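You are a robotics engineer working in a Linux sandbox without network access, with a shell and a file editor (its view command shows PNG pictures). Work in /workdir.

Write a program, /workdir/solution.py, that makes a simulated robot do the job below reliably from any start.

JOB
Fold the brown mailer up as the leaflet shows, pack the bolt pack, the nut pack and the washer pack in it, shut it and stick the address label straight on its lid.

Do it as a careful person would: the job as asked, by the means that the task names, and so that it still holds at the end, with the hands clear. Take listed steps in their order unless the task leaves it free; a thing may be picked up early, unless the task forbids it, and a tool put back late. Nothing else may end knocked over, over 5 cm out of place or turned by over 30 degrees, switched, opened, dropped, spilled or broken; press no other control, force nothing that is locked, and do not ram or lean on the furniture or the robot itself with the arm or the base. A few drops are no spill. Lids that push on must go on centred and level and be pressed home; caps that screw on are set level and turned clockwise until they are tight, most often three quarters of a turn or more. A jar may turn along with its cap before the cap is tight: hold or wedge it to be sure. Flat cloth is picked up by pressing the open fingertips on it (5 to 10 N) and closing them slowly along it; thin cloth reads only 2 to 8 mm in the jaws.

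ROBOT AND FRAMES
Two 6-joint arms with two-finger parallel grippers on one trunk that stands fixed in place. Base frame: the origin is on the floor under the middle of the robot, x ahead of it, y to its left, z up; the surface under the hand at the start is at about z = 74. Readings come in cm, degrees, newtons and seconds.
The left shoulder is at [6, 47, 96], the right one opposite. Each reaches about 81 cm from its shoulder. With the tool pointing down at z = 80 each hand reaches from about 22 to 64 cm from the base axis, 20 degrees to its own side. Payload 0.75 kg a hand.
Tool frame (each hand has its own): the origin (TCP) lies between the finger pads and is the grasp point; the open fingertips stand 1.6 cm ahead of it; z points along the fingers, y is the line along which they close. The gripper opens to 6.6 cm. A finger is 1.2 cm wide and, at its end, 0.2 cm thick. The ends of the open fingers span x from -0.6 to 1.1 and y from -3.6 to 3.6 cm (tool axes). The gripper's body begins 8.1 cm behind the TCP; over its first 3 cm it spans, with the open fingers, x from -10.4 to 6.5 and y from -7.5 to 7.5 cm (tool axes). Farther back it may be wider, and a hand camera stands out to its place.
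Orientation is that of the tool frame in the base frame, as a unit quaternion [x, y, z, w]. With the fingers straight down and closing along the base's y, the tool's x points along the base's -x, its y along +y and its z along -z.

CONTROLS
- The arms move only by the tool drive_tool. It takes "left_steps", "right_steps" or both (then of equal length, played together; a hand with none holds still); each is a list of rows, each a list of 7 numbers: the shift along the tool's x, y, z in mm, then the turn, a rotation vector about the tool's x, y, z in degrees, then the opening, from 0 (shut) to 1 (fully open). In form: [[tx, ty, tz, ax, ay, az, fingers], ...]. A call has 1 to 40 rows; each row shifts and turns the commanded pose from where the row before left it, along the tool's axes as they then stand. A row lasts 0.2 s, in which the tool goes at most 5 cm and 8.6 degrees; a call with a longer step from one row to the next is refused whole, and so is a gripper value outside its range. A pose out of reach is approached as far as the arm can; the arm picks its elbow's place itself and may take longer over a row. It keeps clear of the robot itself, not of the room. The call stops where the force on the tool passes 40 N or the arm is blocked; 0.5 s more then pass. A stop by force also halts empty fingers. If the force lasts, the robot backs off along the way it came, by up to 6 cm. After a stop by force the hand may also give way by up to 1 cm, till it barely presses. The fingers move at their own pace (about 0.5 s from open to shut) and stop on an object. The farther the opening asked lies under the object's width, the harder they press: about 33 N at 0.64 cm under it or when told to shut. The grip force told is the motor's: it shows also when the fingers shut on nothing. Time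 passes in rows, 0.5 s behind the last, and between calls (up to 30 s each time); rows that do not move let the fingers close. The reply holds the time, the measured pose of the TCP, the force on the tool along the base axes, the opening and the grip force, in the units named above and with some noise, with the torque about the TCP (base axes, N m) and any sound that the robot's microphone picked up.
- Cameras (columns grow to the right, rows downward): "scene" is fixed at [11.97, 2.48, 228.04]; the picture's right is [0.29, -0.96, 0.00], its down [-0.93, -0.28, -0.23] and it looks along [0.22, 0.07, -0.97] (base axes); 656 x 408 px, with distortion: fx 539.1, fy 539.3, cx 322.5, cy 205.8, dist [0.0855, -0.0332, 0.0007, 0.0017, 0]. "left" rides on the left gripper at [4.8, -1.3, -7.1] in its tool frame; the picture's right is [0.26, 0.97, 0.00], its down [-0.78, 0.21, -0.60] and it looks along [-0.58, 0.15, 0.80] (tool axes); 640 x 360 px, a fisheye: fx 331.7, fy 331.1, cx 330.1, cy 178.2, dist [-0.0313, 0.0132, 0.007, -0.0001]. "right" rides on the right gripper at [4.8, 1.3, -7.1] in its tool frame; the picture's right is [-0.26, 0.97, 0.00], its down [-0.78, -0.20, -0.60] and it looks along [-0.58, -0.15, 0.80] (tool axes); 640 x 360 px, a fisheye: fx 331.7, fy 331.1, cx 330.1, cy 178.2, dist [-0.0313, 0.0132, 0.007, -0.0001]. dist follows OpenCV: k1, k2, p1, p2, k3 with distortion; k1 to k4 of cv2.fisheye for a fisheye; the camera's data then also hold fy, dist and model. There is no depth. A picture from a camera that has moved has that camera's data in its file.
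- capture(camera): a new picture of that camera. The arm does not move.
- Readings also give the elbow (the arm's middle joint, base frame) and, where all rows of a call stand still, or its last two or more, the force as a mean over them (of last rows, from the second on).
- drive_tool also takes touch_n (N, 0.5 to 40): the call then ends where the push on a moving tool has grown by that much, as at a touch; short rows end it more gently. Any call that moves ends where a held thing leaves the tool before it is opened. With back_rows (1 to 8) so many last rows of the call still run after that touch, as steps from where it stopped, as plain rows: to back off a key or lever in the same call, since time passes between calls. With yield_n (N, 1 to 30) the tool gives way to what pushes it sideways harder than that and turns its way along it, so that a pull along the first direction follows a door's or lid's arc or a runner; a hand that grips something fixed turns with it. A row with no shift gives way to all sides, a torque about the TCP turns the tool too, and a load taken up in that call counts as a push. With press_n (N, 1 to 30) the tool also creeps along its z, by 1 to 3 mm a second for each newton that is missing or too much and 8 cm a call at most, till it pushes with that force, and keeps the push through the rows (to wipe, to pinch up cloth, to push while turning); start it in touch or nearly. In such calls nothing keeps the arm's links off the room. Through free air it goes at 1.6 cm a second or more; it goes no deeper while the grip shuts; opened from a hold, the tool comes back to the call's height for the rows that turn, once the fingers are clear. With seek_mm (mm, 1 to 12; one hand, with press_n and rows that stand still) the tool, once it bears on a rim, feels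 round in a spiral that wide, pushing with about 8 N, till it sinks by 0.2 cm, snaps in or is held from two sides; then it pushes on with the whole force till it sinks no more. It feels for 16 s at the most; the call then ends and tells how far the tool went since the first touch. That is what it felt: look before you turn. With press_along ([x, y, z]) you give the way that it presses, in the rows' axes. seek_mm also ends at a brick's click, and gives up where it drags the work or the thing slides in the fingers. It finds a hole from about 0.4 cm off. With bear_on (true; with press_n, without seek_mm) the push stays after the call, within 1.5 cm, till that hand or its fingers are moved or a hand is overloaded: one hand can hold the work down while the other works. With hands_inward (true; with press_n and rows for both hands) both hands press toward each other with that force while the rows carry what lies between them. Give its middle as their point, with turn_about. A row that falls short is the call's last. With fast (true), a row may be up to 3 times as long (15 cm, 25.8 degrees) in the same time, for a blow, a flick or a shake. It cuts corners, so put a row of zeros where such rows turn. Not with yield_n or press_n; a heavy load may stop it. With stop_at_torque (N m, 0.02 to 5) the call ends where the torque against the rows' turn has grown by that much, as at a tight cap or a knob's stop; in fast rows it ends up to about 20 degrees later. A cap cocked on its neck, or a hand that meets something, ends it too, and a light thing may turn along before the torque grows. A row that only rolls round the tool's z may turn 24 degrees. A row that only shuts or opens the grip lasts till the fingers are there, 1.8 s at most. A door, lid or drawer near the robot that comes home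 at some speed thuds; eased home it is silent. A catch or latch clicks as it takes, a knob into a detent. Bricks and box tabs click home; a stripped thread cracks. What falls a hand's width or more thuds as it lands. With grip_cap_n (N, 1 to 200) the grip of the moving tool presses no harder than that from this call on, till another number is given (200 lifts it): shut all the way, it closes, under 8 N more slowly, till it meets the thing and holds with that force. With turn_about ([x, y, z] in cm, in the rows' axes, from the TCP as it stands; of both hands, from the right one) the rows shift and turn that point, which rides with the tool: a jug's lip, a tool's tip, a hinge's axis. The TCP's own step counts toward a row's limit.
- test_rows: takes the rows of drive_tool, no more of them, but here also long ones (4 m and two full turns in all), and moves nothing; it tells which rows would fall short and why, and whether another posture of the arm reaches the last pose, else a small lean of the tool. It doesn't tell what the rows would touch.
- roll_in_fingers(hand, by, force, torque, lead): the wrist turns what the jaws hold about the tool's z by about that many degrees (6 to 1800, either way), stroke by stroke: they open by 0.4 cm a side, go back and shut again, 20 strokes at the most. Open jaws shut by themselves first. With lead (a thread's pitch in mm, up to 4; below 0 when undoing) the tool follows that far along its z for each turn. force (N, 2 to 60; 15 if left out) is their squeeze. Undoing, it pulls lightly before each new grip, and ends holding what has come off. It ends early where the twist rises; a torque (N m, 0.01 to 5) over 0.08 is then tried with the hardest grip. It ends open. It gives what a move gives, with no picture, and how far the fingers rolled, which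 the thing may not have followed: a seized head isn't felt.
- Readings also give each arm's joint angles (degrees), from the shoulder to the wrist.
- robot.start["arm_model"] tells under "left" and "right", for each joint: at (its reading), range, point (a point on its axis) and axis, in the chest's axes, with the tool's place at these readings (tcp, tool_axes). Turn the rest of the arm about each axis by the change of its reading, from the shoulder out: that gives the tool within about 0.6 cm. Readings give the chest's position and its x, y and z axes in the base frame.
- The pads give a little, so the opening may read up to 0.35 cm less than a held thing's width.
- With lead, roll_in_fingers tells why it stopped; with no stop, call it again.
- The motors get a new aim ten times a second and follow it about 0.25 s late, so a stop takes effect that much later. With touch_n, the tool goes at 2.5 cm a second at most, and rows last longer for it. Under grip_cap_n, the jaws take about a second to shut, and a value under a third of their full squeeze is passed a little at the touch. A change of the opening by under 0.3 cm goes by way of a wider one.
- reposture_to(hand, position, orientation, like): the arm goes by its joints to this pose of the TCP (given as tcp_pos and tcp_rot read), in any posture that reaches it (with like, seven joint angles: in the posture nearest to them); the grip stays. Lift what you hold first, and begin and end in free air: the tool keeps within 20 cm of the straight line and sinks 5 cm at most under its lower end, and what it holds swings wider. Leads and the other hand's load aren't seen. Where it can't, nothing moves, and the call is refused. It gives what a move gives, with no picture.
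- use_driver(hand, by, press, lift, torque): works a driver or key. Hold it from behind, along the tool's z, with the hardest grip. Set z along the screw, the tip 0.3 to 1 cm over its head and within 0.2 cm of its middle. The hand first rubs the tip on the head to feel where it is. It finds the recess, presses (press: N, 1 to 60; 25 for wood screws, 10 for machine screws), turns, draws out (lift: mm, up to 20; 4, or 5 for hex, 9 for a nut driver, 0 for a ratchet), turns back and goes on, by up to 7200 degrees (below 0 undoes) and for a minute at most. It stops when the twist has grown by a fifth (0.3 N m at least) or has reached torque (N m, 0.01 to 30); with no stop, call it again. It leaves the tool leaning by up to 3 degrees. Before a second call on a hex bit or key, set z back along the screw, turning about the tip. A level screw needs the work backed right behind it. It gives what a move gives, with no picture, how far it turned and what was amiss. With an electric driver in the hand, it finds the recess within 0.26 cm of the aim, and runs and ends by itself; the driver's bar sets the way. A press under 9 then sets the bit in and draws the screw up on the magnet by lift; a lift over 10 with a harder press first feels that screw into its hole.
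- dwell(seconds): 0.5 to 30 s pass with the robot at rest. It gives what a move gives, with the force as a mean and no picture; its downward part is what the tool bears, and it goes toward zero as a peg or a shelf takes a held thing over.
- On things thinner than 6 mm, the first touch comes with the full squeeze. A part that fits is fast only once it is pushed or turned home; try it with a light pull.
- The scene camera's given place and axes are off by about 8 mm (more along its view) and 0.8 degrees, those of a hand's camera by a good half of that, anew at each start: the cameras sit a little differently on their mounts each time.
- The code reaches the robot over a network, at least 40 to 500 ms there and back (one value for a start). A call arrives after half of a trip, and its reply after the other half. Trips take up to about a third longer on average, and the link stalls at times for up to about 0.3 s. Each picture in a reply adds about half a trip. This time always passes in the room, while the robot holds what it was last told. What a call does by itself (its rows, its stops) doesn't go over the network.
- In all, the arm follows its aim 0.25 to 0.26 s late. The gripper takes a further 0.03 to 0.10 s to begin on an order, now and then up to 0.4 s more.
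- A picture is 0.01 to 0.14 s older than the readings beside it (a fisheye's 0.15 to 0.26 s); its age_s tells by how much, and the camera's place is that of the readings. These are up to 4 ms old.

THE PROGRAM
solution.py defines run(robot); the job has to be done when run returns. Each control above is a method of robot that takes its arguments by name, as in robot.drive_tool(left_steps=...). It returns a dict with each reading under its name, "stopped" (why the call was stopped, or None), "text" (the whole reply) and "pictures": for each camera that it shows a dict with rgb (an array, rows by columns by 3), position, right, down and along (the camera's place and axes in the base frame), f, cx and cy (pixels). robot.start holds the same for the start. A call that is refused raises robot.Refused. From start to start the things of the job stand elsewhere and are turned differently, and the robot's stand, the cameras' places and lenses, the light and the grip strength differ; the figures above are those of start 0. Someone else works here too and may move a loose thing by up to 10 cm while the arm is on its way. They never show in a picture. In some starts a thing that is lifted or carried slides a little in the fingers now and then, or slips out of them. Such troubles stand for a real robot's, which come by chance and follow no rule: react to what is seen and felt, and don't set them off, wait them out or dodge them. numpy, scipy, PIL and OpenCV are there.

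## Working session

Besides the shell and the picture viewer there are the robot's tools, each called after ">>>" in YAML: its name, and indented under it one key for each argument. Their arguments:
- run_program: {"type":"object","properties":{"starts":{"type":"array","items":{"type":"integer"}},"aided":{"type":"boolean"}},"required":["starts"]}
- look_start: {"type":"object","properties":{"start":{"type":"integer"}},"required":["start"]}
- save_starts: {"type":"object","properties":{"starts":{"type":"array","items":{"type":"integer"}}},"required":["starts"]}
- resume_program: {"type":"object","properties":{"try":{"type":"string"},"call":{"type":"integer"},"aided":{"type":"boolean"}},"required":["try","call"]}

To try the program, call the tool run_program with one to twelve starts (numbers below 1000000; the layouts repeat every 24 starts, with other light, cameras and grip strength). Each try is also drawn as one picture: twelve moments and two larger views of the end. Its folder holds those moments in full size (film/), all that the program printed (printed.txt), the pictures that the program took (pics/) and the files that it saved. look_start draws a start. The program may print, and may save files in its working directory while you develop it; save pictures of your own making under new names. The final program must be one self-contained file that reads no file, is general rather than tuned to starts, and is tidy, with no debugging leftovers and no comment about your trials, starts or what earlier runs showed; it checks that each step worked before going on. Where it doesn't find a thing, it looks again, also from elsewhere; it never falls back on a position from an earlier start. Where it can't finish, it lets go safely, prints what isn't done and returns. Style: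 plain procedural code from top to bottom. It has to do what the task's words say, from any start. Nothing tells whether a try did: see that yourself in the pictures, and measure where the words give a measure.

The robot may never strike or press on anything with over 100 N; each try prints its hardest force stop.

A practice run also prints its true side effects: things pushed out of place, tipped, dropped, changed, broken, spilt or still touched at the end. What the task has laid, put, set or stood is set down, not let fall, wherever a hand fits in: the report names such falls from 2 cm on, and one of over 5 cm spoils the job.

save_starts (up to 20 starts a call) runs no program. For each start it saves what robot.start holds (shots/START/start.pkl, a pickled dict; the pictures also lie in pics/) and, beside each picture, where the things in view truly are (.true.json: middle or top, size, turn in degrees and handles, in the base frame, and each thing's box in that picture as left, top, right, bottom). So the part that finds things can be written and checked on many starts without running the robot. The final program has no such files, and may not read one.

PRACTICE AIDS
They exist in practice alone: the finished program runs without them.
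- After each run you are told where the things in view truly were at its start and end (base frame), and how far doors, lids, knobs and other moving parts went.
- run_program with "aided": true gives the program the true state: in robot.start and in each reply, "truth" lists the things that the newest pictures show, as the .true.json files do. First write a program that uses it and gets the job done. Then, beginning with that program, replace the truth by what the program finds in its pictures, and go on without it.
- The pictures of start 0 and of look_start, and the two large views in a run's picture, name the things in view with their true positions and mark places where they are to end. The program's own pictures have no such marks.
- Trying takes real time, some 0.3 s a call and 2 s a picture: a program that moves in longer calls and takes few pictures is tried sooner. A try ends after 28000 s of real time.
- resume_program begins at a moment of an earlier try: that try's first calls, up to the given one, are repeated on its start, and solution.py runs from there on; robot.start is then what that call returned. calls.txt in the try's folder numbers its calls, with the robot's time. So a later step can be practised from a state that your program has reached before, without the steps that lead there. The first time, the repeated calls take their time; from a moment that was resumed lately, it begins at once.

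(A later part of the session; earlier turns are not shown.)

View /workdir/runs/070_start3/film.png

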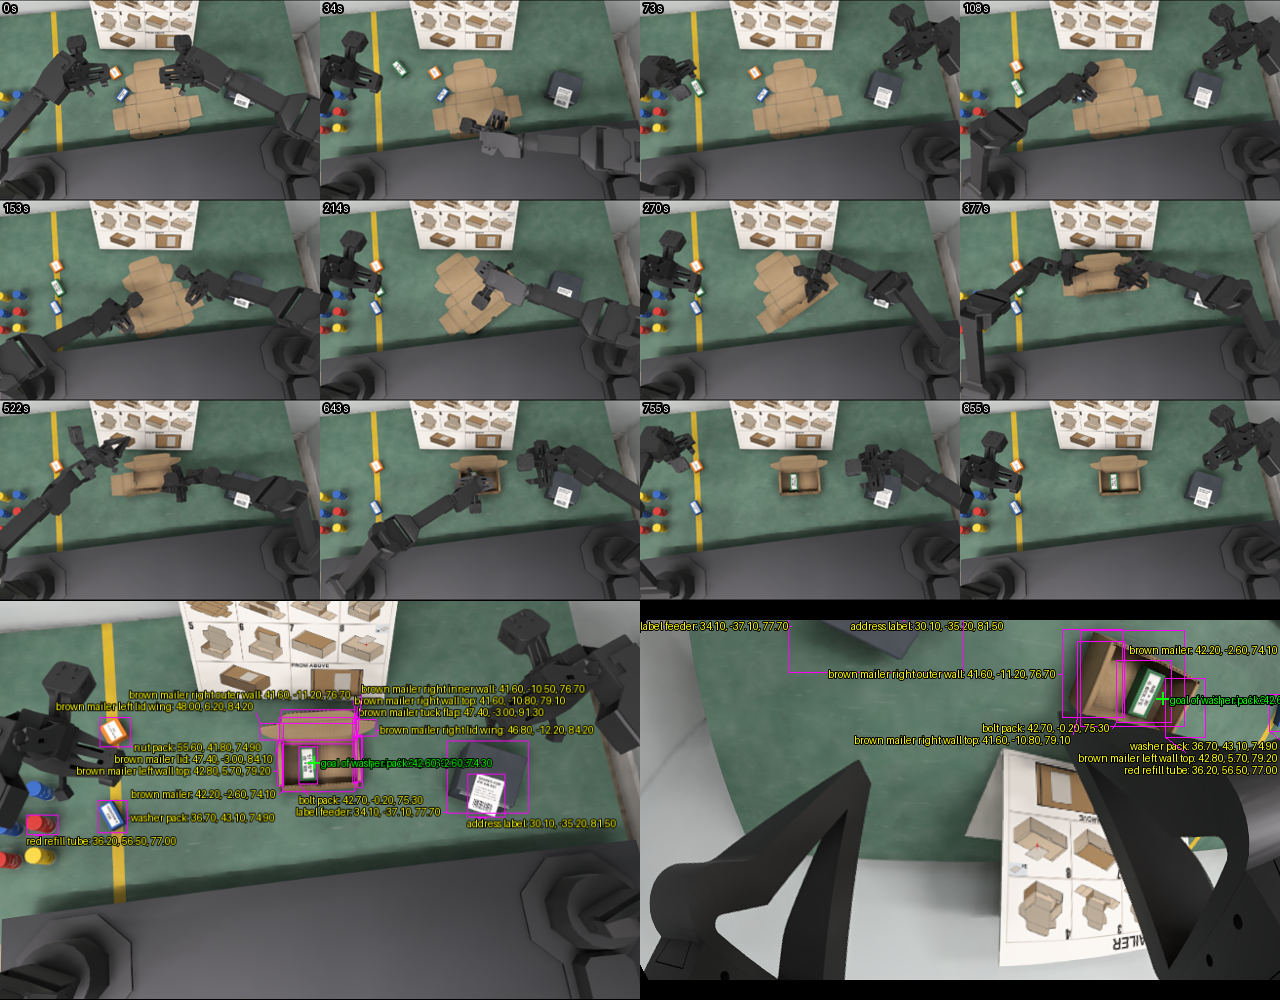

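```bash
cd /workdir; cat src/40_model.py src/52_inspect.py; cat dev/devlib.py dev/common.py dev/vis.py
```

```text
# ---------------------------------------------------------------- the mailer as hinged panels

def panel_table():
    """Each panel: its parent, a point on its crease, the crease's axis and its corners in the flat blank."""
    def both(half):
        return half + [(-x, y) for x, y in half[::-1]]

    table = {'floor': (None, (0, 0), (0, 0), both([(8.58, -5.15), (8.58, 5.15)])),
             'front': ('floor', (0, -5.15), (-1, 0), both([(8.25, -10.15), (8.25, -5.15)])),
             'back': ('floor', (0, 5.15), (1, 0), both([(8.25, 5.15), (8.25, 10.15)])),
             'lid': ('back', (0, 10.15), (1, 0), both([(7.5, 10.15), (7.5, 20.15)])),
             'flap': ('lid', (0, 20.15), (1, 0), both([(7.07, 20.15), (7.07, 22.7), (6.85, 23.4), (6.4, 24.0), (5.8, 24.37), (5.1, 24.5)]))}
    ear = [(8.25, 5.45), (12.55, 5.45), (12.92, 5.9), (12.92, 8.4), (10.5, 9.8), (8.25, 9.97)]
    wing = [(7.47, 10.25), (8.2, 10.45), (8.9, 10.87), (9.7, 11.6), (10.6, 12.9), (11.25, 14.0), (11.6, 14.85), (11.6, 18.13), (7.47, 19.47)]
    for side, s in (('left', -1), ('right', 1)):
        for name, parent, crease, corners in (
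                (' front ear', 'front', 8.24, [(x, -y) for x, y in ear]), (' back ear', 'back', 8.24, ear), (' wing', 'lid', 7.47, wing),
                (' outer', 'floor', 8.58, [(8.58, -5.32), (13.58, -5.32), (13.58, 5.32), (8.58, 5.32)]),
                (' top', side + ' outer', 13.58, [(13.58, -4.92), (14.26, -4.92), (14.26, 4.92), (13.58, 4.92)]),
                (' inner', side + ' top', 14.26, [(14.26, -4.88), (19.05, -4.62), (19.05, 4.62), (14.26, 4.88)])):
            table[side + name] = (parent, (s * crease, 0), (0, -s), [(s * x, y) for x, y in corners])
    panels = {}
    for name, (parent, point, axis, corners) in table.items():
        corners = np.array(corners, float)
        along = np.roll(corners, -1, axis=0) - corners
        out = np.c_[along[:, 1], -along[:, 0]] / np.linalg.norm(along, axis=1, keepdims=True)
        out *= np.sign(out[0] @ (corners[0] - corners.mean(axis=0)))
        panels[name] = dict(parent=parent, point=np.r_[point, CARD / 2], axis=np.r_[axis, 0.0], corners=corners, out=out,
                            reach=np.sum(out * corners, axis=1))
    return panels


PANELS = panel_table()
CREASES = list(PANELS)[1:]


def folded(angles):
    """For each panel, the turn and shift from the flat blank to the mailer's frame."""
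    frames = {'floor': (np.eye(3), np.zeros(3))}
    for name in CREASES:
        panel = PANELS[name]
        R, p = frames[panel['parent']]
        turn = spin(angles[name] * panel['axis'])
        frames[name] = (R @ turn, p + R @ (panel['point'] - turn @ panel['point']))
    return frames


def on_panel(name, point, **changes):
    """Where a point of the flat blank lies in the mailer's frame, with some creases at other angles."""
    R, p = folded({**world['angles'], **changes})[name]
    return R @ np.asarray(point, float) + p


def mailer_pose(place=None):
    place = world['place'] if place is None else place
    return spin(place[2] * EZ), np.array([place[0], place[1], world['table']])


def panel_distances(points, angles=None):
    """How far each point of the base frame lies from each panel."""
    R, p = mailer_pose()
    points = (points - p) @ R
    distances = {}
    for name, (R, p) in folded(angles or world['angles']).items():
        flat = (points - p) @ R
        beside = np.maximum(np.max(flat[:, :2] @ PANELS[name]['out'].T - PANELS[name]['reach'], axis=1), 0)
        distances[name] = np.hypot(beside, flat[:, 2] - CARD / 2) - CARD / 2
    return distances


# ---------------------------------------------------------------- room for the arms

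FINGER_BALLS = np.array([(x, (inner + outer) / 2, z, (outer - inner) / 2) for z, low, high, inner, outer in (
    (1.5, -0.15, 0.6, 0.0, 0.3), (0.9, -0.3, 0.6, 0.05, 0.55), (0.1, -0.45, 0.6, 0.1, 0.85), (-0.9, -0.7, 0.65, 0.2, 1.3),
    (-2.1, -0.95, 0.7, 0.3, 1.75), (-3.7, -1.4, 0.8, 0.45, 2.3), (-5.3, -1.65, 1.45, 0.6, 2.5), (-6.8, -0.9, 0.9, 0.6, 2.5))
    for x in (low, (low + high) / 2, high)])
BODY_BALLS = np.array([(x, y, -8.7, 1.4) for x in (-0.7, 0.7) for y in np.linspace(-6.1, 6.1, 8)]
                      + [(x, y, -10.7, 2.5) for x in (-1.4, 0.3) for y in (-1.2, 1.2)]
                      + [(-5.5, 0, -11.5, 2.5), (-8.1, 0, -11.5, 2.5), (0, 0, -15, 3.8), (0, 0, -18, 4), (0, 0, -21, 4)])
TIP_BALLS = np.r_[0:12, len(FINGER_BALLS):len(FINGER_BALLS) + 12]


def arm_balls(hand, q, gap):
    """Balls that fill the fingers, the gripper and the forearm: their middles and radii."""
    points, _, p, R = chain(hand, q)
    finger = FINGER_BALLS + [0, gap / 2, 0, 0]
    balls = np.vstack([finger, finger * [1, -1, 1, 1], BODY_BALLS, [(5.2, 1.3 * SIGN[hand], -8.4, 1.7), (3.2, 0, -9.5, 1.5)]])
    forearm = np.linspace(points[4], points[2], 8)[1:]
    return np.vstack([balls[:, :3] @ R.T + p, forearm]), np.r_[balls[:, 3], np.full(len(forearm), 3.8)]


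def obstacle_distances(points):
    return {name: np.linalg.norm(np.maximum(np.abs((points - middle) @ axes) - half, 0), axis=1)
            for name, (middle, axes, half) in world['obstacles'].items()}


def clear_of_obstacles(hand, q, gap):
    centres, radii = arm_balls(hand, q, gap)
    return all(np.min(values - radii) > (2.7 if name == 'trunk' else 0.3) for name, values in obstacle_distances(centres).items())


def arms_apart(left, right):
    (a, a_radii), (b, b_radii) = arm_balls('left', left, 0.0), arm_balls('right', right, 0.0)
    return np.min(np.linalg.norm(a[:, None] - b, axis=2) - a_radii[:, None] - b_radii)


def room(hand, q, gap, tips=True, angles=None):
    """The least distance of an arm from the things round it, and which thing that is."""
    centres, radii = arm_balls(hand, q, gap)
    other_centres, other_radii = arm_balls(OTHER[hand], arms[OTHER[hand]]['aim'], arms[OTHER[hand]]['opening'] * FULL_GAP)
    distances = {} if world['place'] is None else panel_distances(centres, angles)
    distances['table'] = centres[:, 2] - world['table']
    distances.update(obstacle_distances(centres))
    if not tips:
        for values in distances.values():
            values[TIP_BALLS] = 99
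    distances['other arm'] = np.min(np.linalg.norm(centres[:, None] - other_centres, axis=2) - other_radii, axis=1)
    return min((np.min(values - radii), name) for name, values in distances.items())




# ---------------------------------------------------------------- keeping track of the mailer

def expect(**angles):
    world['angles'].update(angles)


def strayed(place, other):
    """How far the mailer's walls lie from where they would at the other place."""
    return np.hypot(*(place - other)[:2]) + 0.15 * abs(wrap(place[2] - other[2]))


def mailer_points(worked=()):
    """Points on the mailer's rims in the base frame, more of them on the panels that were worked on."""
    points = placed(panel_poses(state_of(world['place'], world['angles'])), RIM_PANELS, RIM_POINTS)
    return np.vstack([points[::6], points[np.isin(RIM_PANELS, [list(PANELS).index(name) for name in worked])][::2]])


def note_state(state):
    """Take a state on record. A side that is rolled in is locked square."""
    angles = dict(zip(CREASES, state[FIRST_CREASE:]))
    for side in world['locked']:
        angles.update({side + part: 90.0 for part in (' outer', ' top', ' inner', ' front ear', ' back ear')})
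    angles['lid'] = min(angles['lid'], 92.0)
    world.update(place=np.r_[state[:2], wrap(state[2] + 90) - 90], angles=angles, seen=dict(angles))


def within(goals, angles):
    return all(low <= angles[name] <= high for name, (low, high) in goals.items())


def inspect(hand, goals=()):
    """Look at the mailer and note its place and its creases' angles; what comes as a surprise is looked at from elsewhere too.

    The goals name the creases that were worked on, and the angles between which they should now lie."""
    s, angles, goals, place = SIGN[hand], world['angles'], dict(goals), world['place']
    eyes = [(10, -1, 31), (17, 6, 29), (8, 0, 43)] if angles['back'] < 20 else [(16, -8, 25), (9, -6, 31), (20, -3, 34)]
    edgewise = [(23, -2, 12)] if 'lid' in goals else [(22, -8, 16)] if 'front' in goals and angles['front'] < 45 else []
    guesses = [{name: world['seen'][name] for name in goals}] if goals else []
    guesses += [{hand + ' outer': 50, hand + ' top': 55, hand + ' inner': inner} for inner in (0, 55) if hand + ' top' in goals]
    pictures, best = [], (0.55, None)
    for count, (X, Y, Z) in enumerate(edgewise + eyes):
        pictures.append(look_from(hand, in_base((s * X, Y, Z)), mailer_points(goals)))
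        tag('inspect', goals)
        if count < len(edgewise):
            continue
        state, quality = track(pictures[::-1][:2 + len(edgewise)], goals, guesses)
        compare('inspect', state, quality, goals)
        if quality > best[0] - 0.1 * (best[1] is not None):
            best, world['place'] = (quality, state), state[:3]
        plain = strayed(state[:3], place) < 2.0 and within(goals, dict(zip(CREASES, state[FIRST_CREASE:])))
        if quality > 0.72 and (plain or count > len(edgewise)):
            break
    if best[1] is None:
        raise Setback('the mailer was not found')
    note_state(best[1])


def line_up(hand, poses):
    """Travel to the first pose; unless a hand holds the mailer, make sure that it was not moved meanwhile."""
    approach(hand, poses)
    if any(map(holds, HANDS)):
        return
    place = world['place']
    state, quality = track([look(hand)], search=False)
    tag('line')
    compare('line', state, quality)
    if quality < 0.55 or strayed(state[:3], place) > 0.8:
        inspect(hand)
        if strayed(world['place'], place) > 0.5:
            raise Moved()
        world['place'] = place
        approach(hand, poses)


def post_watcher(hand, eye):
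    """Bring a hand's camera to where it can watch the mailer while the other hand works."""
    look_from(hand, in_base(eye), mailer_points())


def watch_mailer(hand):
    """Note the mailer's place as the watching hand sees it, and return the picture."""
    picture = look(hand)
    state, quality = track([picture])
    tag('watch')
    compare('watch', state, quality)
    if quality < 0.5:
        raise Setback('the mailer is out of sight')
    world['place'] = np.r_[state[:2], wrap(state[2] + 90) - 90]
    return picture
# ================================================================ development only
import pickle, sys, time, os, traceback
np.set_printoptions(precision=2, suppress=True, linewidth=200)
OUT = open('out.txt', 'w', buffering=1) if 'runs' in os.getcwd() else sys.stdout
def say(*a): print(*a, file=OUT)
class Proxy:
    def __init__(s, robot, n=0):
        s.robot = robot; s.start = robot.start; s.Refused = robot.Refused; s.n = n
        s.log = [dict(name='start', k={}, r=robot.start, n=n)]; s.truth = robot.start.get('truth')
    def __getattr__(s, name):
        def f(**k):
            r = getattr(s.robot, name)(**k); s.n += 1
            s.log.append(dict(name=name, k=k, r=r, n=s.n, aim={h: arms[h].get('aim') for h in arms}, cal={h: (arms[h]['offsets'], arms[h]['mount']) for h in arms},
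                              held={h: (arms[h]['held'], arms[h].get('wall')) for h in arms},
                              world={a: (dict(b) if isinstance(b, dict) else b) for a, b in world.items() if a not in ('robot', 'reply')}))
            if r.get('truth'): s.truth = r['truth']
            extra = [l for l in r['text'].split('\n') if 'out of reach' in l or not l.startswith(('clock', 'left', 'right', 'chest', 'taken', 'stops so far'))]
            if extra: say('   >>', s.n, extra)
            if r.get('stopped') and 'left the tool' not in r['text'] and not world.get('tolerate'): world['reply'] = r; note('STOP', *HANDS)
            return r
        return f
def check(name):
    pickle.dump((world['robot'].n, arms, {k: v for k, v in world.items() if k != 'robot'}), open(name + '.ck', 'wb'))
    say('CHECK', name, 'call', world['robot'].n, 't', world['reply']['clock'])
def thing(n):
    for t in world['robot'].truth or []:
        if t['name'] == n: return t
LONG = {'front': 'front wall', 'back': 'back wall', 'lid': 'lid', 'flap': 'tuck flap'}
for _s in HANDS: LONG.update({_s + ' ' + a: _s + ' ' + b for a, b in (('front ear', 'front ear'), ('back ear', 'back ear'), ('wing', 'lid wing'), ('outer', 'outer wall'), ('top', 'wall top'), ('inner', 'inner wall'))})
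def true_angles(truth=None):
    T = {t['name']: t for t in truth or world['robot'].truth or []}
    return {k: T['brown mailer ' + v]['now'] for k, v in LONG.items() if 'now' in T.get('brown mailer ' + v, {})}
def angles():
    A = true_angles()
    return ' '.join(''.join(w[0] for w in LONG[k].split()) + '=%.0f' % A[k] for k in LONG if k in A)
def true_place(truth=None):
    T = {t['name']: t for t in truth or world['robot'].truth or []}
    t = T['brown mailer']; x = np.array([t['centre'][0], t['centre'][1], t['yaw']], float)
    if t['tilt'] > 1: return x
    rows = [(np.array(T[n]['pivot'][:2]), np.array(v)) for n, v in (('brown mailer front wall', (0, -5.15)), ('brown mailer back wall', (0, 5.15)),
            ('brown mailer left outer wall', (-8.58, 0)), ('brown mailer right outer wall', (8.58, 0))) if n in T and 'pivot' in T[n]]
    return robust_fit(lambda y: np.concatenate([spin(y[2] * EZ)[:2, :2] @ v + y[:2] - p for p, v in rows] + [(y - x) * [1, 1, .1]]), x, [1, 1, 1], [.2, .2])
def near(h):
    if world.get('place') is None: return ''
    c, r = arm_balls(h, joints(h), finger_gap(h)); n = 2 * len(FINGER_BALLS)
    d = min((float((v - r)[n:].min()), k) for k, v in panel_distances(c, {**world['angles'], **true_angles()}).items())
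    return ' BODY %s %.1f' % d[::-1] if d[0] < 0.6 else ''
def note(tag, *hands):
    t = thing('brown mailer')
    s = ' '.join('%s lag%s F%s g%.2f%s' % (h[0], lag(h).round(1), np.round(world['reply'][h + '_ft_force']).astype(int), finger_gap(h), near(h)) for h in hands)
    say(world['robot'].n, 't%.0f' % world['reply']['clock'], tag, s, '|', (t['centre'], t['yaw'], t['tilt']) if t else '', angles())
def run(robot):
    if RESUME:
        n, a, w = pickle.load(open('/workdir/runs/' + RESUME + '.ck', 'rb'))
        px = Proxy(robot, n); arms.update(a); world.update(w); world['robot'] = px
    else:
        px = Proxy(robot)
    try: main(px)
    except Exception as e: say('FAILED', repr(e), traceback.format_exc() if not isinstance(e, GiveUp) else '')
    finally: pickle.dump(px.log, open('log.pkl', 'wb')); say('END cpu %.0f' % time.process_time())
RESUME = None
DOWN = frame(-EZ, EY)
def mp(x, y, z):
    R, p = mailer_pose(); return R @ np.array([x, y, z], float) + p
def camto(h, eye, target, up):
    s = 1 if h == 'right' else -1
    Rc = Rotation.from_matrix(np.column_stack([[-.26*s,.97,0],[-.78,-.2*s,-.6],[-.58,-.15*s,.8]])).as_matrix()
    R = frame(np.array(target, float) - eye, np.array(up, float)) @ Rc.T
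    return (np.array(eye) - R @ [4.8, 1.3 * s, -7.1], R, None, np.zeros(3))
def sync():
    if not thing('brown mailer'): return
    """shift the calibrated place by how far the truth moved; take the true angles"""
    t = true_place()
    world['place'] = t + world['frame']
    world['angles'].update(true_angles())
def report(h, poses, tag='', angles=None):
    """least room of the body along the poses"""
    qs = fit_postures(h, poses)
    if not qs: say(tag, h, 'UNREACHABLE'); return
    route = plan(h, poses[1:], start=(qs[0], poses[0][2] / FULL_GAP, NO_PUSH))
    r = min((*room(h, q, o * FULL_GAP, False, angles), k) for k, (q, o, _) in enumerate(route))
    Q = np.array([q for q, _, _ in route])
    say(tag, h, 'room %.1f %s at %d/%d' % (*r, len(route)), Q.min(0).round(), Q.max(0).round())
DRY = False
_approach = approach
def approach(hand, poses):
    try: _approach(hand, poses)
    except Setback:
        for k, p in enumerate(poses):
            say('  pose', k, [(q.round().astype(int), room(hand, q, p[2] or 0)) for q in postures(hand, *p[:2])])
            if k > 3: break
        say('  fit', fit_postures(hand, poses)); raise
def watch(hand, eye, tgt):
    for up in ((0, 0, -1), (1, 0, 0), (-1, 0, 0), (0, 1, 0), (0, -1, 0)):
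        try:
            _approach(hand, [camto(hand, mp(*eye), mp(*tgt), mailer_pose()[0] @ np.array(up, float))[:2] + (FULL_GAP, NO_PUSH)]); return look(hand)
        except Setback: pass
    say('no view')
def seen_place(t):
    """a true place in the calibrated frame"""
    c = t.get('centre'); return np.array([c[0], c[1], t['yaw']]) + world['frame']
def true_packs():
    world.setdefault('packs', {}).update({n: seen_place(thing(n)) for n in PACKS if thing(n)})
def packs_in_box():
    if not thing('brown mailer'): return
    t = true_place()
    say('   packs', [(n[0], (spin(-t[2] * EZ) @ (np.array(thing(n)['centre']) - [t[0], t[1], 74])).round(1), wrap(thing(n)['yaw'] - t[2] - 90, 180), thing(n)['tilt']) for n in PACKS if thing(n)])
def watch_base(hand, eye, tgt):
    for up in ((0, 0, -1), (1, 0, 0), (-1, 0, 0), (0, 1, 0), (0, -1, 0), (0, 0, 1)):
        try:
            _approach(hand, [camto(hand, np.array(eye, float), np.array(tgt, float), np.array(up, float))[:2] + (FULL_GAP, NO_PUSH)]); return look(hand)
        except (GiveUp, FloatingPointError): pass
    say('no view')
def label_on_lid():
    if not thing('brown mailer'): return
    t, l = true_place(), thing('address label')
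    if l: say('   label', (spin(-t[2] * EZ) @ (np.array(l['centre']) - [t[0], t[1], 74])).round(1), {k: v for k, v in l.items() if k not in ('name', 'centre', 'box')})

# ---- vision runs; the truth, where there is one, is only logged
def mark(what): check(what.replace(' ', '_'))
def truth_place():
    return true_place() + world['frame'] if thing('brown mailer') and 'frame' in world else None
def calibrated():
    if thing('brown mailer'): world['frame'] = world['place'] - true_place(); world['frame'][2] = wrap(world['frame'][2]); say('frame', world['frame'])
def tag(t, goals=()): world['robot'].log[-1].update(tag=t, goals=dict(goals))
def compare(what, state, quality, goals=()):
    t, A, E = truth_place(), true_angles(), dict(zip(CREASES, state[6:]))
    say('  ', what, world['robot'].n, state[:3].round(1), 'q%.2f' % quality, '' if t is None else 'err%s' % wrap(state[:3] - t).round(1), {k: (round(E[k]), round(A[k]) if k in A else '?') for k in [*goals, *(['back', 'lid'] if E['flap'] > 30 else [])]})
def compare_packs(found):
    say('   packs', world['robot'].n, [(n[0], None if p is None else p.round(1).tolist(), '' if p is None or not thing(n) or 'frame' not in world else wrap(p - seen_place(thing(n)), 180).round(1).tolist()) for n, p in found.items()])
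def compare_label(l): say('   label', l)
def main(robot): job(robot)
```

```bash
cd /workdir; cat src/55_blank.py; sed -n '195,233p' runs/070_start19/out.txt | cut -c1-200
```

```text
# ---------------------------------------------------------------- taking stock of the table

def calibration_views(hand, centre):
    """Postures that show the blank to the hand's camera from several sides."""
    s, views, (lens, mount) = SIGN[hand], [], camera_on_tool(hand)
    out = unit((centre - arms[hand]['points'][0]) * [1, 1, 0])
    across = np.cross(EZ, out)
    for roll, tilt, side, distance in ((-20, 10, 0, 27), (40, 5, 22, 26), (95, 25, -10, 30), (115, 30, 5, 26), (30, 15, -28, 27)):
        for more, farther in ((0, 0), (0, 3), (-10, 2), (10, 5), (-10, 6), (-20, 3), (20, 9)):
            R = spin(-s * side * out) @ spin(-(tilt + more) * across) @ frame(-EZ, spin(s * (50 - roll) * EZ) @ across)
            p = centre - R @ (lens + (distance + farther) * mount[:, 2])
            q = solve(hand, p, R, [50, 30, 80, 0, 60, 0])
            if q is not None and p[2] > world['table'] + 10 and clear_of_obstacles(hand, q, FULL_GAP):
                views.append(q)
                break
    return views


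def find_blank(scene):
    """The blank's rough place, from the scene picture or else from a hand's camera."""
    for hand in (None, *HANDS):
        picture = look_down(hand, np.array([38, 0, world['table']]), 42, 18) if hand else scene
        place, area = search_blank(picture, np.arange(0, 360, 6.0))
        say('blank', place, area)
        if area > 550:
            return place
    raise Setback('the blank was not found')


def leaflet_foot(pictures, near=None):
    """The point and the direction of the leaflet's lower edge, 1 cm above the table, from where white paper borders on the mat."""
    points = []
    for picture in pictures:
        _, mat, smooth = card_and_mat(picture)
        light = smooth.min(axis=2)
        white = (light > 1.3 * np.median(smooth[mat].max(axis=1))) & (light > 0.72 * smooth.max(axis=2))
        white = cv2.morphologyEx(white.astype(np.uint8), cv2.MORPH_OPEN, np.ones((2, 2), np.uint8))
        y, x = np.nonzero((cv2.dilate(white, np.ones((3, 3), np.uint8)) > white) & (cv2.dilate(mat.astype(np.uint8), np.ones((5, 5), np.uint8)) > 0))
        if len(x):
            points.append(on_plane(camera_pose(picture), to_rays(picture, np.c_[x, y]), world['table'] + 1.0)[:, :2])
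    points = np.unique(np.round(np.vstack(points + [np.zeros((0, 2))]) * 2), axis=0) / 2
    points = points[(np.abs(points[:, 1]) < 45) & (np.abs(points[:, 0] - (near[0][0] if near else 68)) < (8 if near else 22))]
    best = (16, None)
    for slant in np.arange(-16, 17, 1.0):
        along, across = (points @ spin(slant * EZ)[:2, :2]).T[::-1]
        for x in np.arange(46, 90, 0.5):
            covered = np.unique(np.round(along[np.abs(across - x) < 0.6]))
            score = len(covered) - 0.6 * max(0, x - 76) * 2
            if score > best[0]:
                best = (score, (spin(slant * EZ) @ [x, np.median(covered), 0] + world['table'] * EZ, slant))
    return best[1]


def mark_leaflet(foot):
    world['leaflet'] = foot
    axes = spin(foot[1] * EZ) @ spin(28 * EY)
    world['obstacles']['leaflet'] = (foot[0] + EZ + axes @ [5, 0, 15], axes, np.array([5, 27, 17]))


def mark_label(label):
    world['label'] = label
    axes = spin(label[2] * EZ)
    world['obstacles']['feeder'] = (np.r_[label[:2], label[3] - 4] + axes @ [0, 4.6, 0], axes, np.array([6, 5.7, 3.7]))


def feeder_edge():
    """How far to the left the feeder reaches."""
    middle, axes, half = world['obstacles']['feeder']
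    return middle[1] + np.abs(axes[1]) @ half


# ---------------------------------------------------------------- sliding the blank to where both hands can work on it

def outline_at(place):
    return OUTLINE @ spin(place[2] * EZ)[:2, :2].T + place[:2]


def kept_clear(place):
    """The place, shifted so that the flat blank touches neither the leaflet nor the feeder."""
    corners = outline_at(place)
    foot, slant = world['leaflet']
    ahead = np.array([cosd(slant), sind(slant)])
    return place - [max(0, np.max((corners - foot[:2]) @ ahead) + 1.2), min(0, corners[:, 1].min() - feeder_edge() - 1.5), 0]


def first_place():
    """Where the front and the back wall are raised: the nearer the leaflet, the more the blank is turned to keep the right wrist off the trunk."""
    for turn in np.arange(0, 36, 5.0):
        place = kept_clear(np.array([41.5 - 0.2 * turn, 0.3 - 0.08 * turn, turn - 90]))
        if place[0] > 41 - 0.27 * turn:
            break
    return place


def tray_place(side):
    """Where this side of the tray is folded."""
    x = np.clip(world['leaflet'][0][0] - 15, 43.7, 44.5)
    return np.array([x, max(3.0, feeder_edge() + 32), -90.0] if side == 'right' else [45.0, -0.5, -90.0])


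def lid_place():
    return np.array([42.5, max(2.0, feeder_edge() + 26), -90.0])


HANDHOLDS = [((-16.6, 0), (16.6, 0)), ((0, -7.4), (0, 22.2)), ((-10.4, -7.6), (9.4, 16)), ((10.4, -7.6), (-9.4, 16)), ((0, -2), (0, 21.5))]


def sliding_way(goal):
    """Places through which the blank turns about its middle and moves to the goal."""
    first, middle = world['place'], np.array([0, 4.0, 0])
    turn = wrap(goal[2] - first[2])
    ends = [place[:2] + (spin(place[2] * EZ) @ middle)[:2] for place in (first, goal)]
    way = [first]
    for k in np.linspace(0, 1, 3 + int(max(abs(turn) / 10, np.linalg.norm(ends[1] - ends[0]) / 3)))[1:]:
        yaw = first[2] + k * turn
        way.append(kept_clear(np.r_[ends[0] + min(1, k * max(1, abs(turn) / 50)) * (ends[1] - ends[0]) - (spin(yaw * EZ) @ middle)[:2], yaw]))
    return way


def stroke(hand, spot, way):
    """Poses and postures in which the shut fingertips press on a spot of the blank and follow it, as far as they can."""
    tips = [mailer_pose(place)[1] + mailer_pose(place)[0] @ (*spot, CARD) for place in way]
    out = unit((tips[0] - arms[hand]['points'][0]) * [1, 1, 0])
    best = []
    for z in (-EZ, 0.3 * out - EZ, 0.6 * out - EZ, -0.2 * EX - EZ):
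        R, steps = frame(z, np.cross(EZ, out)), []
        for tip, last in zip(tips, tips[:1] + tips):
            p = tip - R @ lowest_tip(R, 0.0)
            q = solve(hand, p, R, steps[-1][1] if steps else home(hand))
            if q is None or q[2] < 36 or q[4] < 12 or tip[0] < world['table edge'] + 1 or not clear_of_obstacles(hand, q, 0.0):
                break
            steps.append(((p, R, 0.0, 6 * (tip - last) / (np.linalg.norm(tip - last) + 0.2) - 8 * EZ), q))
        best = max(best, steps, key=len)
    return best


def slide_blank(goal):
    """Press both hands on the blank and take it as far toward the goal as one stroke can."""
    way, best = sliding_way(goal), []
    for pair in HANDHOLDS + [pair[::-1] for pair in HANDHOLDS]:
        steps = []
        for (left, left_q), (right, right_q) in zip(*(stroke(hand, spot, way) for hand, spot in zip(HANDS, pair))):
            if left[0][1] < right[0][1] + 6 or arms_apart(left_q, right_q) < 3:
                break
            steps.append(dict(left=left, right=right))
        best = max(best, steps, key=len)
    if len(best) < 2:
        raise Setback('the hands cannot slide the blank')
    say('stroke', len(best), len(way), best[0]['left'][0], best[0]['right'][0])
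    approach('left', [raised(best[0]['left'], 4)] + [step['left'] for step in best])
    line_up('right', [raised(best[0]['right'], 4)] + [step['right'] for step in best])
    together([{hand: raised(best[0][hand], 0.7) for hand in HANDS}, best[0]], 5)
    note('on', *HANDS)
    together(best[1:] + best[-1:], 8)
    note('slid', *HANDS)
    world['place'] = way[len(best) - 1]
    together([{hand: raised(best[-1][hand], height) for hand in HANDS} for height in (0.6, 6)], 7)
    go_home('right')
   inspect 514 [ 44.1   2.1 -90.7] q0.99 err[ 0.2  0.1 -0.2] {'lid': (91, 92), 'back': (91, '?')}
514 t917 DONE shut the lid  | ([43.4, 2.5, 74.1], -90.0, 0) fw=85 l=92 tf=87 lfe=89 lbe=89 llw=97 low=90 lwt=82 liw=97 rwt=94
CHECK shut_the_lid call 514 t 917.2
   label [ 38.67 -40.19 -98.12  81.51]
pitch 30
528 t943 label up r lag[-0.1  0.1 -0.1] F[-1  1 -6] g0.01 | ([43.4, 2.5, 74.1], -90.0, 0) fw=85 l=92 tf=87 lfe=89 lbe=89 llw=97 low=90 lwt=82 liw=97
   watch 534 [ 44.    2.1 -89.9] q0.99 err[0.1 0.  0.7] {'back': (91, 91), 'lid': (91, 92)}
refused right [  86.73   36.15   78.66  106.8   -43.19 -139.35] [  70.58   45.9    72.01  110.57  -60.68 -162.87]
refused right [  78.65   41.02   75.33  108.68  -51.93 -151.11] [  70.58   45.9    72.01  110.57  -60.68 -162.87]
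refused right [  74.62   43.46   73.67  109.63  -56.31 -156.99] [  70.58   45.9    72.01  110.57  -60.68 -162.87]
refused right [  72.6    44.68   72.84  110.1   -58.49 -159.93] [  70.58   45.9    72.01  110.57  -60.68 -162.87]
  pose 0 [(array([ 71,  46,  72, -69,  61,  17]), (np.float64(2.485388715405219), 'other arm')), (array([  71,   46,   72,  111,  -61, -163]), (np.float64(2.485388973876381), 'other arm'))]
  pose 1 [(array([ 71,  51,  72, -72,  59,  23]), (np.float64(3.4687669083743837), 'lid')), (array([  71,   51,   72,  108,  -59, -157]), (np.float64(3.4687694916822345), 'lid'))]
  pose 2 [(array([ 71,  52,  72, -73,  59,  24]), (np.float64(2.9863674225161367), 'lid')), (array([  71,   52,   72,  107,  -59, -156]), (np.float64(2.9863701006946037), 'lid'))]
  pose 3 [(array([ 71,  52,  72, -73,  59,  25]), (np.float64(2.5022623140708045), 'lid')), (array([  71,   52,   72,  107,  -59, -155]), (np.float64(2.5022650895093768), 'lid'))]
  pose 4 [(array([ 71,  53,  72, -73,  59,  25]), (np.float64(2.016617417357205), 'lid')), (array([  71,   53,   72,  107,  -59, -155]), (np.float64(2.0166202926521115), 'lid'))]
  fit [array([  70.58,   45.9 ,   72.01,  110.57,  -60.68, -162.87]), array([ 70.59,  45.9 ,  72.03, -69.43,  60.68,  17.15])]
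SETBACK take the label it found no way there; nothing moved
NOT DONE take the label
refused left [  45.05   14.14   87.67  -11.53   51.01 -113.36] [  44.64   20.63   90.97  -13.81   41.1  -110.46]
refused left [  44.84   17.38   89.32  -12.67   46.05 -111.91] [  44.64   20.63   90.97  -13.81   41.1  -110.46]
refused left [  44.74   19.     90.15  -13.24   43.57 -111.18] [  44.64   20.63   90.97  -13.81   41.1  -110.46]
refused left [  44.69   19.82   90.56  -13.52   42.33 -110.82] [  44.64   20.63   90.97  -13.81   41.1  -110.46]
SETBACK take the label it found no way there; nothing moved
NOT DONE take the label
   watch 549 [ 43.9   2.  -89.7] q0.99 err[ 0.  -0.   0.8] {'back': (91, 91), 'lid': (91, 92)}
refused right [  76.22   37.86   75.18  113.29  -63.19 -163.3 ] [  70.59   45.7    72.4   110.43  -60.5  -162.72]
refused right [  73.4    41.78   73.79  111.86  -61.85 -163.01] [  70.59   45.7    72.4   110.43  -60.5  -162.72]
refused right [  73.4    41.78   73.79  111.86  -61.85 -163.01] [  72.     43.74   73.09  111.14  -61.17 -162.86]
refused right [  73.4    41.78   73.79  111.86  -61.85 -163.01] [  72.7    42.76   73.44  111.5   -61.51 -162.94]
  pose 0 [(array([ 71,  46,  72, -70,  61,  17]), (np.float64(2.29891494863071), 'other arm')), (array([  71,   46,   72,  110,  -61, -163]), (np.float64(2.2989153232507187), 'other arm'))]
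  pose 1 [(array([ 71,  51,  72, -73,  59,  23]), (np.float64(3.4687668877048004), 'lid')), (array([  71,   51,   72,  107,  -59, -157]), (np.float64(3.468769471431313), 'lid'))]
  pose 2 [(array([ 71,  52,  73, -73,  59,  24]), (np.float64(2.9863674010416674), 'lid')), (array([  71,   52,   73,  107,  -59, -156]), (np.float64(2.986370079952826), 'lid'))]
  pose 3 [(array([ 71,  52,  73, -73,  59,  25]), (np.float64(2.502262291804635), 'lid')), (array([  71,   52,   73,  107,  -59, -155]), (np.float64(2.5022650682958942), 'lid'))]
  pose 4 [(array([ 71,  53,  73, -73,  59,  26]), (np.float64(2.0166173942901793), 'lid')), (array([  71,   53,   73,  107,  -59, -154]), (np.float64(2.0166202709600984), 'lid'))]
  fit [array([  70.59,   45.7 ,   72.4 ,  110.43,  -60.5 , -162.72]), array([ 70.6 ,  45.7 ,  72.41, -69.58,  60.5 ,  17.31])]
SETBACK take the label it found no way there; nothing moved
NOT DONE take the label
FAILED GiveUp('could not take the label') 
```

```bash
cd /workdir; cat dev/off.py; cat > /tmp/t1.py <<'E'
import pickle,sys,numpy as np
np.set_printoptions(precision=1,suppress=True,linewidth=200)
log=pickle.load(open('/workdir/runs/%s/log.pkl'%sys.argv[1],'rb'))
a,b=int(sys.argv[2]),int(sys.argv[3])
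for e in log:
    if a<=e['n']<=b:
        r=e['r']; T={t['name']:t for t in r.get('truth') or []}
        m=T.get('brown mailer'); k=e['k']
        print(e['n'],e['name'][:7],k.get('hand',k.get('camera',[x[:1] for x in k if 'steps' in x])),'t%.0f'%r.get('clock',0),'L',np.array(r.get('left_tcp_pos',[])),'R',np.array(r.get('right_tcp_pos',[])),r.get('left_finger_gap'),r.get('right_finger_gap'),(m['centre'],m['yaw'],m['tilt']) if m else '', (r.get('stopped') or '')[:50])
E
python3 /tmp/t1.py 070_start3 338 366
```

```text
# offline: load the library with a saved start
import pickle, glob, sys, numpy as np
src=''.join(open(f).read() for f in sorted(glob.glob('/workdir/src/[0-9]*.py')))+open('/workdir/dev/devlib.py').read()+open('/workdir/dev/common.py').read()
exec(compile(src,'lib','exec'),globals())
class Fake:
    def __init__(s,start): s.start=start; s.Refused=Exception
    def reposture_to(s,**k): return dict(s.start,stopped=None,text='')
def load_start(n): set_up_arms(Fake(pickle.load(open(f'/workdir/shots/{n}/start.pkl','rb'))))
def load_ck(name):
    n,a,w=pickle.load(open('/workdir/runs/'+name+'.ck','rb')); arms.update(a); world.update(w)
def show(im,name='m'): cv2.imwrite(f'/workdir/v/{name}.png',np.ascontiguousarray(im[:,:,::-1]))
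def load_log(run): return pickle.load(open(f'/workdir/runs/{run}/log.pkl','rb'))
def pics_of(log,cal=False):
    out=[]; last=log[0]['r']
    for l in log:
        if l['name']=='capture':
            c=l['k']['camera']; p=dict(l['r']['pictures'][c],camera=c,n=l['n'],truth=l['r'].get('truth'),cal=l['cal'],world=l['world'],reply=last)
            if c in HANDS:
                world['reply']=last; p['q']=read_joints(c)
            out.append(p)
        elif l['name']!='test_rows': last=l['r']
    return out
def cases(run,tags):
    A0,D=pickle.load(open('/workdir/data/%s.pkl'%run,'rb')); arms.update(A0); prev=None
    for d in D:
        if d['tag'] in tags:
            world.clear(); world.update(d['world']); world['reply']=d['reply']; world['angles']=dict(world['angles'])
            for h in HANDS: arms[h].update(offsets=d['cal'][h][0],mount=d['cal'][h][1],aim=d['aim'][h])
            d['raw']=d['pic']['rgb']; d['pic']=balanced(d['pic']); yield d
RUNS=sorted(f.split('/')[-1][:-4] for f in glob.glob('/workdir/data/*.pkl'))
def grid(ims,cols,scale=1.0):
    ims=[cv2.resize(i,(int(640*scale),int(360*scale)),interpolation=cv2.INTER_AREA) for i in ims]
    while len(ims)%cols: ims.append(ims[0]*0)
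    show(np.vstack([np.hstack(ims[i:i+cols]) for i in range(0,len(ims),cols)]))
def tagged(im,t): im=np.ascontiguousarray(np.clip(im,0,255).astype(np.uint8)); cv2.putText(im,t,(4,24),0,0.8,(255,255,0),2); return im
def overlay(p,state):
    v=as_view(p); im=np.clip(p['rgb'],0,255).astype(np.uint8); rim=contour(v,panel_poses(state)); o,s,h=edges_near(v,rim,2)
    for px,oc,st,hh in zip(rim['pixels'],rim['on_card'],s,h): cv2.circle(im,tuple(np.round(px*8).astype(int)),12,(120,120,120) if hh else ((0,255,255) if oc else (0,255,0)) if st>.4 else (255,0,255) if oc else (255,0,0),-1,cv2.LINE_AA,3)
    return im
EXPECT=dict(front=88,back=89,lid=92,flap=64)
def replay(run,tags=['inspect']):
    """inspect cases with priors rebuilt; the caller writes its result into A"""
    A=dict.fromkeys(CREASES,0.0)
    for d in cases(run,tags):
        g=d['goals'][0] if d['goals'] else ''; before=dict(A); held=[h for h in HANDS if .08<d['reply'][h+'_finger_gap']<.7]
        if g=='front': A['front']=88 if A['back']>35 else 82 if held else min(A['front']+14,30)
        elif g=='back': A.update(back=89,front=70)
        elif 'ear' in g: A[g]=88
        elif 'outer' in g and len(d['goals'])==1: A[g]=48
        elif 'outer' in g: A.update({g.split()[0]+p:90 for p in (' outer',' top',' inner',' front ear',' back ear')},front=90)
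        elif g=='flap': A.update(flap=63,back=86)
        elif 'wing' in g: A.update({g:62 if A[g]<50 else 96},back=86)
        elif g=='lid': A.update(lid=92,flap=88,back=90,front=86)
        elif A['front']>60 and held: A['front']=89
        world['angles']=A; d['before']=before
        for h in HANDS: arms[h].update(held=world['place'] if h in held else None,wall='front' if where_is(h,fingertip())[1]<0 else 'back')
        yield d
338 drive_t ['r'] t606 L [40.  11.5 92.2] R [37.6 -3.5 77.5] 6.55 0.23 ([44.2, -0.7, 74.2], -91.0, 0) 
339 drive_t ['r'] t609 L [40.  11.5 92.2] R [36.3 -1.8 77.5] 6.55 0.21 ([43.0, 0.9, 74.1], -92.0, 0) 
340 drive_t ['r'] t610 L [40.  11.5 92.2] R [36.3 -1.7 77.5] 6.55 0.21 ([43.0, 1.0, 74.1], -91.0, 0) 
341 repostu left t612 L [37.  13.3 92.2] R [36.3 -1.7 77.5] 6.55 0.21 ([43.0, 1.0, 74.1], -91.0, 0) 
342 dwell [] t613 L [37.  13.3 92.2] R [36.3 -1.7 77.5] 6.55 0.21 ([43.0, 1.0, 74.1], -91.0, 0) 
343 capture left t0 L [] R [] None None ([43.0, 1.0, 74.1], -91.0, 0) 
344 drive_t ['r'] t616 L [37.1 13.2 92.3] R [35.  -8.  84.1] 6.55 2.55 ([42.1, 0.3, 74.1], -88.0, 0) 
345 drive_t ['r'] t618 L [37.1 13.2 92.3] R [35.  -8.  84.2] 6.55 6.54 ([42.1, 0.3, 74.1], -88.0, 0) 
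346 repostu right t620 L [37.1 13.2 92.4] R [ 38.5 -19.   95.6] 6.55 6.54 ([42.1, 0.3, 74.1], -88.0, 0) 
347 dwell [] t621 L [37.1 13.2 92.4] R [ 38.6 -19.1  95.6] 6.55 6.54 ([42.1, 0.3, 74.1], -88.0, 0) 
348 capture right t0 L [] R [] None None ([42.1, 0.3, 74.1], -88.0, 0) 
349 repostu left t623 L [42.9 40.6 81. ] R [ 38.6 -19.1  95.7] 6.55 6.54 ([42.1, 0.3, 74.1], -88.0, 0) 
350 dwell [] t624 L [42.9 40.6 81.1] R [ 38.6 -19.1  95.8] 6.55 6.54 ([42.1, 0.3, 74.1], -88.0, 0) 
351 capture left t0 L [] R [] None None ([42.1, 0.3, 74.1], -88.0, 0) 
352 drive_t ['l'] t626 L [44.4 41.4 78. ] R [ 38.6 -19.1  95.8] 6.55 6.54 ([42.1, 0.3, 74.1], -88.0, 0) 
353 drive_t ['l'] t627 L [44.7 41.4 78.1] R [ 38.7 -19.1  95.8] 6.55 6.54 ([42.1, 0.3, 74.1], -88.0, 0) 
354 drive_t ['l'] t630 L [44.9 41.4 76.4] R [ 38.7 -19.   95.9] 3.72 6.54 ([42.1, 0.3, 74.1], -88.0, 0) 
355 drive_t ['l'] t631 L [44.8 41.4 79.3] R [ 38.7 -19.   95.9] 3.72 6.54 ([42.1, 0.3, 74.1], -88.0, 0) 
356 drive_t ['l'] t634 L [42.4 18.3 79.1] R [ 38.8 -19.1  95.9] 3.72 6.54 ([42.1, 0.3, 74.1], -88.0, 0) 
357 drive_t ['l'] t635 L [42.4 18.3 83. ] R [ 38.8 -19.1  96. ] 3.72 6.54 ([42.1, 0.3, 74.1], -88.0, 0) 
358 drive_t ['l'] t637 L [43.   4.3 83.2] R [ 38.8 -19.1  96. ] 3.72 6.54 ([42.0, -2.6, 74.1], -93.0, 0) 
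359 dwell [] t638 L [42.9  4.2 83.2] R [ 38.8 -19.1  96. ] 3.72 6.54 ([42.0, -2.6, 74.1], -93.0, 0) 
360 capture right t0 L [] R [] None None ([42.0, -2.6, 74.1], -93.0, 0) 
361 dwell [] t640 L [43.   4.2 83.2] R [ 38.8 -19.1  96. ] 3.72 6.54 ([42.0, -2.6, 74.1], -93.0, 0) 
362 capture left t0 L [] R [] None None ([42.0, -2.6, 74.1], -93.0, 0) 
363 drive_t ['l'] t642 L [42.2  0.1 83.3] R [ 38.8 -19.1  96.1] 3.72 6.54 ([42.2, -2.6, 74.1], -94.0, 0) 
364 drive_t ['l'] t643 L [42.3  0.  79.3] R [ 38.8 -19.1  96.1] 3.72 6.54 ([42.2, -2.6, 74.1], -94.0, 0) 
365 drive_t ['l'] t644 L [42.3  0.2 78.8] R [ 38.8 -19.1  96.1] 3.72 6.54 ([42.2, -2.6, 74.1], -94.0, 0) 
366 drive_t ['l'] t645 L [42.2  0.  78.8] R [ 38.8 -19.1  96.1] 3.72 6.54 ([42.2, -2.6, 74.1], -94.0, 0) 
```

```bash
cd /workdir; sed -n 1,140p src/60_fold.py
```

```text
# ---------------------------------------------------------------- folding the tray

SET_TIME = 4.0                  # a crease must be held this long to take its set


def here(hand, gap=None, push=NO_PUSH):
    return *chain(hand, arms[hand]['aim'])[2:], gap, push


def let_go(hand, by=8.0):
    """Take the load off the fingertips and draw them back."""
    move(hand, [raised(here(hand), 0.5), backed(raised(here(hand), 0.5), by)], 10)


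def across_wall(hand, plane, slope):
    """Tool axes for jaws astride a plane through the X axis, `plane` degrees up from the front. Within that plane
    the fingers rise by `slope` toward the hand's own side."""
    return spin((90 - plane) * EX) @ pointing(hand, 0, slope, 180)


def shifted(pose, by, turn=NO_PUSH, about=NO_PUSH):
    """The pose turned about a point and shifted, all in the mailer's frame."""
    axes, origin = mailer_pose()
    turn, about = spin(axes @ turn), origin + axes @ about
    return about + turn @ (pose[0] - about) + axes @ by, turn @ pose[1], *pose[2:]


def pinch_front_up(hand, lean):
    """With one fingertip on the floor and the other on the front wall's edge, lever the wall off the table."""
    s = SIGN[hand]
    reach = 0.65 + 5 * cosd(world['angles']['front']) + 0.15 * sind(world['angles']['front'])

    def pose(lean, z, gap, span, force=0.0):
        return at(across_wall(hand, 90 + lean, slope), np.array([0.72, -s * span / 2, TIP]), (4.5 * s, -4.5, z), gap, -force * EZ)

    wide = reach + 0.55
    for slope in (72, 68, 64, 60, 56):
        if fit_postures(hand, [pose(lean + 3, CARD, wide, FULL_GAP)]):
            break
    line_up(hand, [pose(-3, 6, wide, wide), pose(-3, CARD, wide, wide), pose(lean, CARD, wide, wide)])
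    move(hand, [pose(-3, 1.1, wide, wide)], 6)
    settle(hand)
    move(hand, [pose(-3, 0.25, wide, wide, 15)], 2)
    move(hand, [pose(-3, 0.25, reach - 0.9, reach - 0.2, 15)], 2.5, grip_cap_n=11)
    span = finger_gap(hand)
    note('closed', hand)
    move(hand, [pose(angle, 0.25, span - 1.0, span, 14) for angle in np.linspace(-3, lean, 4)[1:]] + [pose(lean, 0.25, span - 1.0, span, 13)] * 15, 12, 41)
    note('pinched', hand)
    opening = [pose(lean, 0.3, gap, gap + 0.2, 3) for gap in np.linspace(finger_gap(hand), 6.2, 4)]
    move(hand, [pose(lean, 0.3, span - 1.0, finger_gap(hand), 5)] * 2 + opening + [pose(lean, 1.2, 6.4, 6.4), pose(lean, 7, 6.4, 6.4)], 8, 15,
         grip_cap_n=200)
    expect(front=min(world['angles']['front'] + 14, 30))


GRIPS = {'front': ('front', 42, 2.5, 2.6), 'high': ('front', 42, 3.6, 3.3), 'back': ('back', 35, 6.5, 2.6)}


def choose_grip(hand, grip):
    """Note which wall the hand is to hold, the fingers' slope, their X and their distance from the crease."""
    wall, slope, X, up = GRIPS[grip]
    arms[hand].update(grip=grip, wall=wall, slope=slope, X=X * SIGN[hand], up=up, held=None)


def wall_grip(hand, angle, gap=0.0, force=0.0, place=None):
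    """The pose in which a hand holds its wall at this angle."""
    arm = arms[hand]
    front = arm['wall'] == 'front'
    where = on_panel(arm['wall'], (arm['X'], (5.15 + arm['up']) * (-1 if front else 1), CARD / 2), **{arm['wall']: angle})
    R = across_wall(hand, angle if front else 180 - angle, arm['slope'])
    return at(R, fingertip(), where, gap, -force * EZ, arm['held'] if place is None else place)


def holds(hand):
    return arms[hand]['held'] is not None and 0.08 < finger_gap(hand) < 0.7


def check_hold(hand):
    if not holds(hand):
        raise Setback('the %s hand has no hold on the %s wall' % (hand, arms[hand]['wall']))


def turn_wall(hand, angle, force=6.0):
    """Turn the gripped wall about its crease."""
    first = world['angles'][arms[hand]['wall']]
    move(hand, [wall_grip(hand, a, force=force) for a in np.linspace(first, angle, 2 + int(abs(angle - first) / 10))], 8)
    check_hold(hand)
    world['angles'][arms[hand]['wall']] = angle


def seat_wall(hand):
    """Stand the gripped wall up and press its crease on the table, which tells how far from it the fingers truly are."""
    turn_wall(hand, 85)
    note('seat', hand)
    arms[hand]['up'] += np.clip(lag(hand)[2], -0.5, 2.0)


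def overfold(hand):
    """Turn the gripped wall well past upright and let the crease take its set."""
    turn_wall(hand, 132)
    wait(SET_TIME)
    note('set', hand)
    turn_wall(hand, 82)


def grip_low_front(hand):
    """Get the jaws astride the front wall, which has hardly left the table, and shut them."""
    choose_grip(hand, 'front')
    arm, first = arms[hand], world['angles']['front']
    plane = max(52, first)
    depth = min(5 - arm['up'], (5 * sind(first) - 0.65) / sind(plane))
    arm['up'] = 5 - depth

    def astride(angle, gap, clear):
        R, edge = across_wall(hand, plane, arm['slope']), on_panel('front', (arm['X'], -10.15, 0), front=angle)
        return at(R, fingertip(SIGN[hand] * gap / 2), edge + depth * np.array([0, cosd(plane), -sind(plane)]) - clear * EY, gap)

    touching = 0.3 + depth * np.tan(np.radians(plane - first))
    before = astride(first, touching + 2.6, 1.3)
    closing = [astride(first, touching + 2.6 * k, 0.2 + 1.1 * k) for k in np.linspace(1, 0, 7)]
    closing += [astride(first + k * (plane - first), (1 - k) * touching, 0.0) for k in np.linspace(0, 1, 6)[1:]]
    line_up(hand, [raised(backed(before, 4), 4), before] + [wall_grip(hand, angle) for angle in np.linspace(plane, 132, 8)])
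    move(hand, [backed(before, 2)], 8)
    settle(hand)
    move(hand, closing + closing[-1:] * 3, 4)
    note('gripped', hand)
    arm['held'] = world['place']
    check_hold(hand)
    expect(front=plane)


def hold(hand, grip):
    """Have this hand, and not the other, hold a standing wall upright."""
    if not (holds(hand) and arms[hand]['grip'] == grip):
        let_wall_go(hand)
        choose_grip(hand, grip)
        if holds(OTHER[hand]) and arms[OTHER[hand]]['wall'] == arms[hand]['wall']:
            let_wall_go(OTHER[hand])
        astride = wall_grip(hand, world['angles'][arms[hand]['wall']], 3.5)
        line_up(hand, [raised(backed(astride, 5), 3), astride])
        move(hand, [raised(backed(astride, 2.5), 1.5), astride], 7)
```

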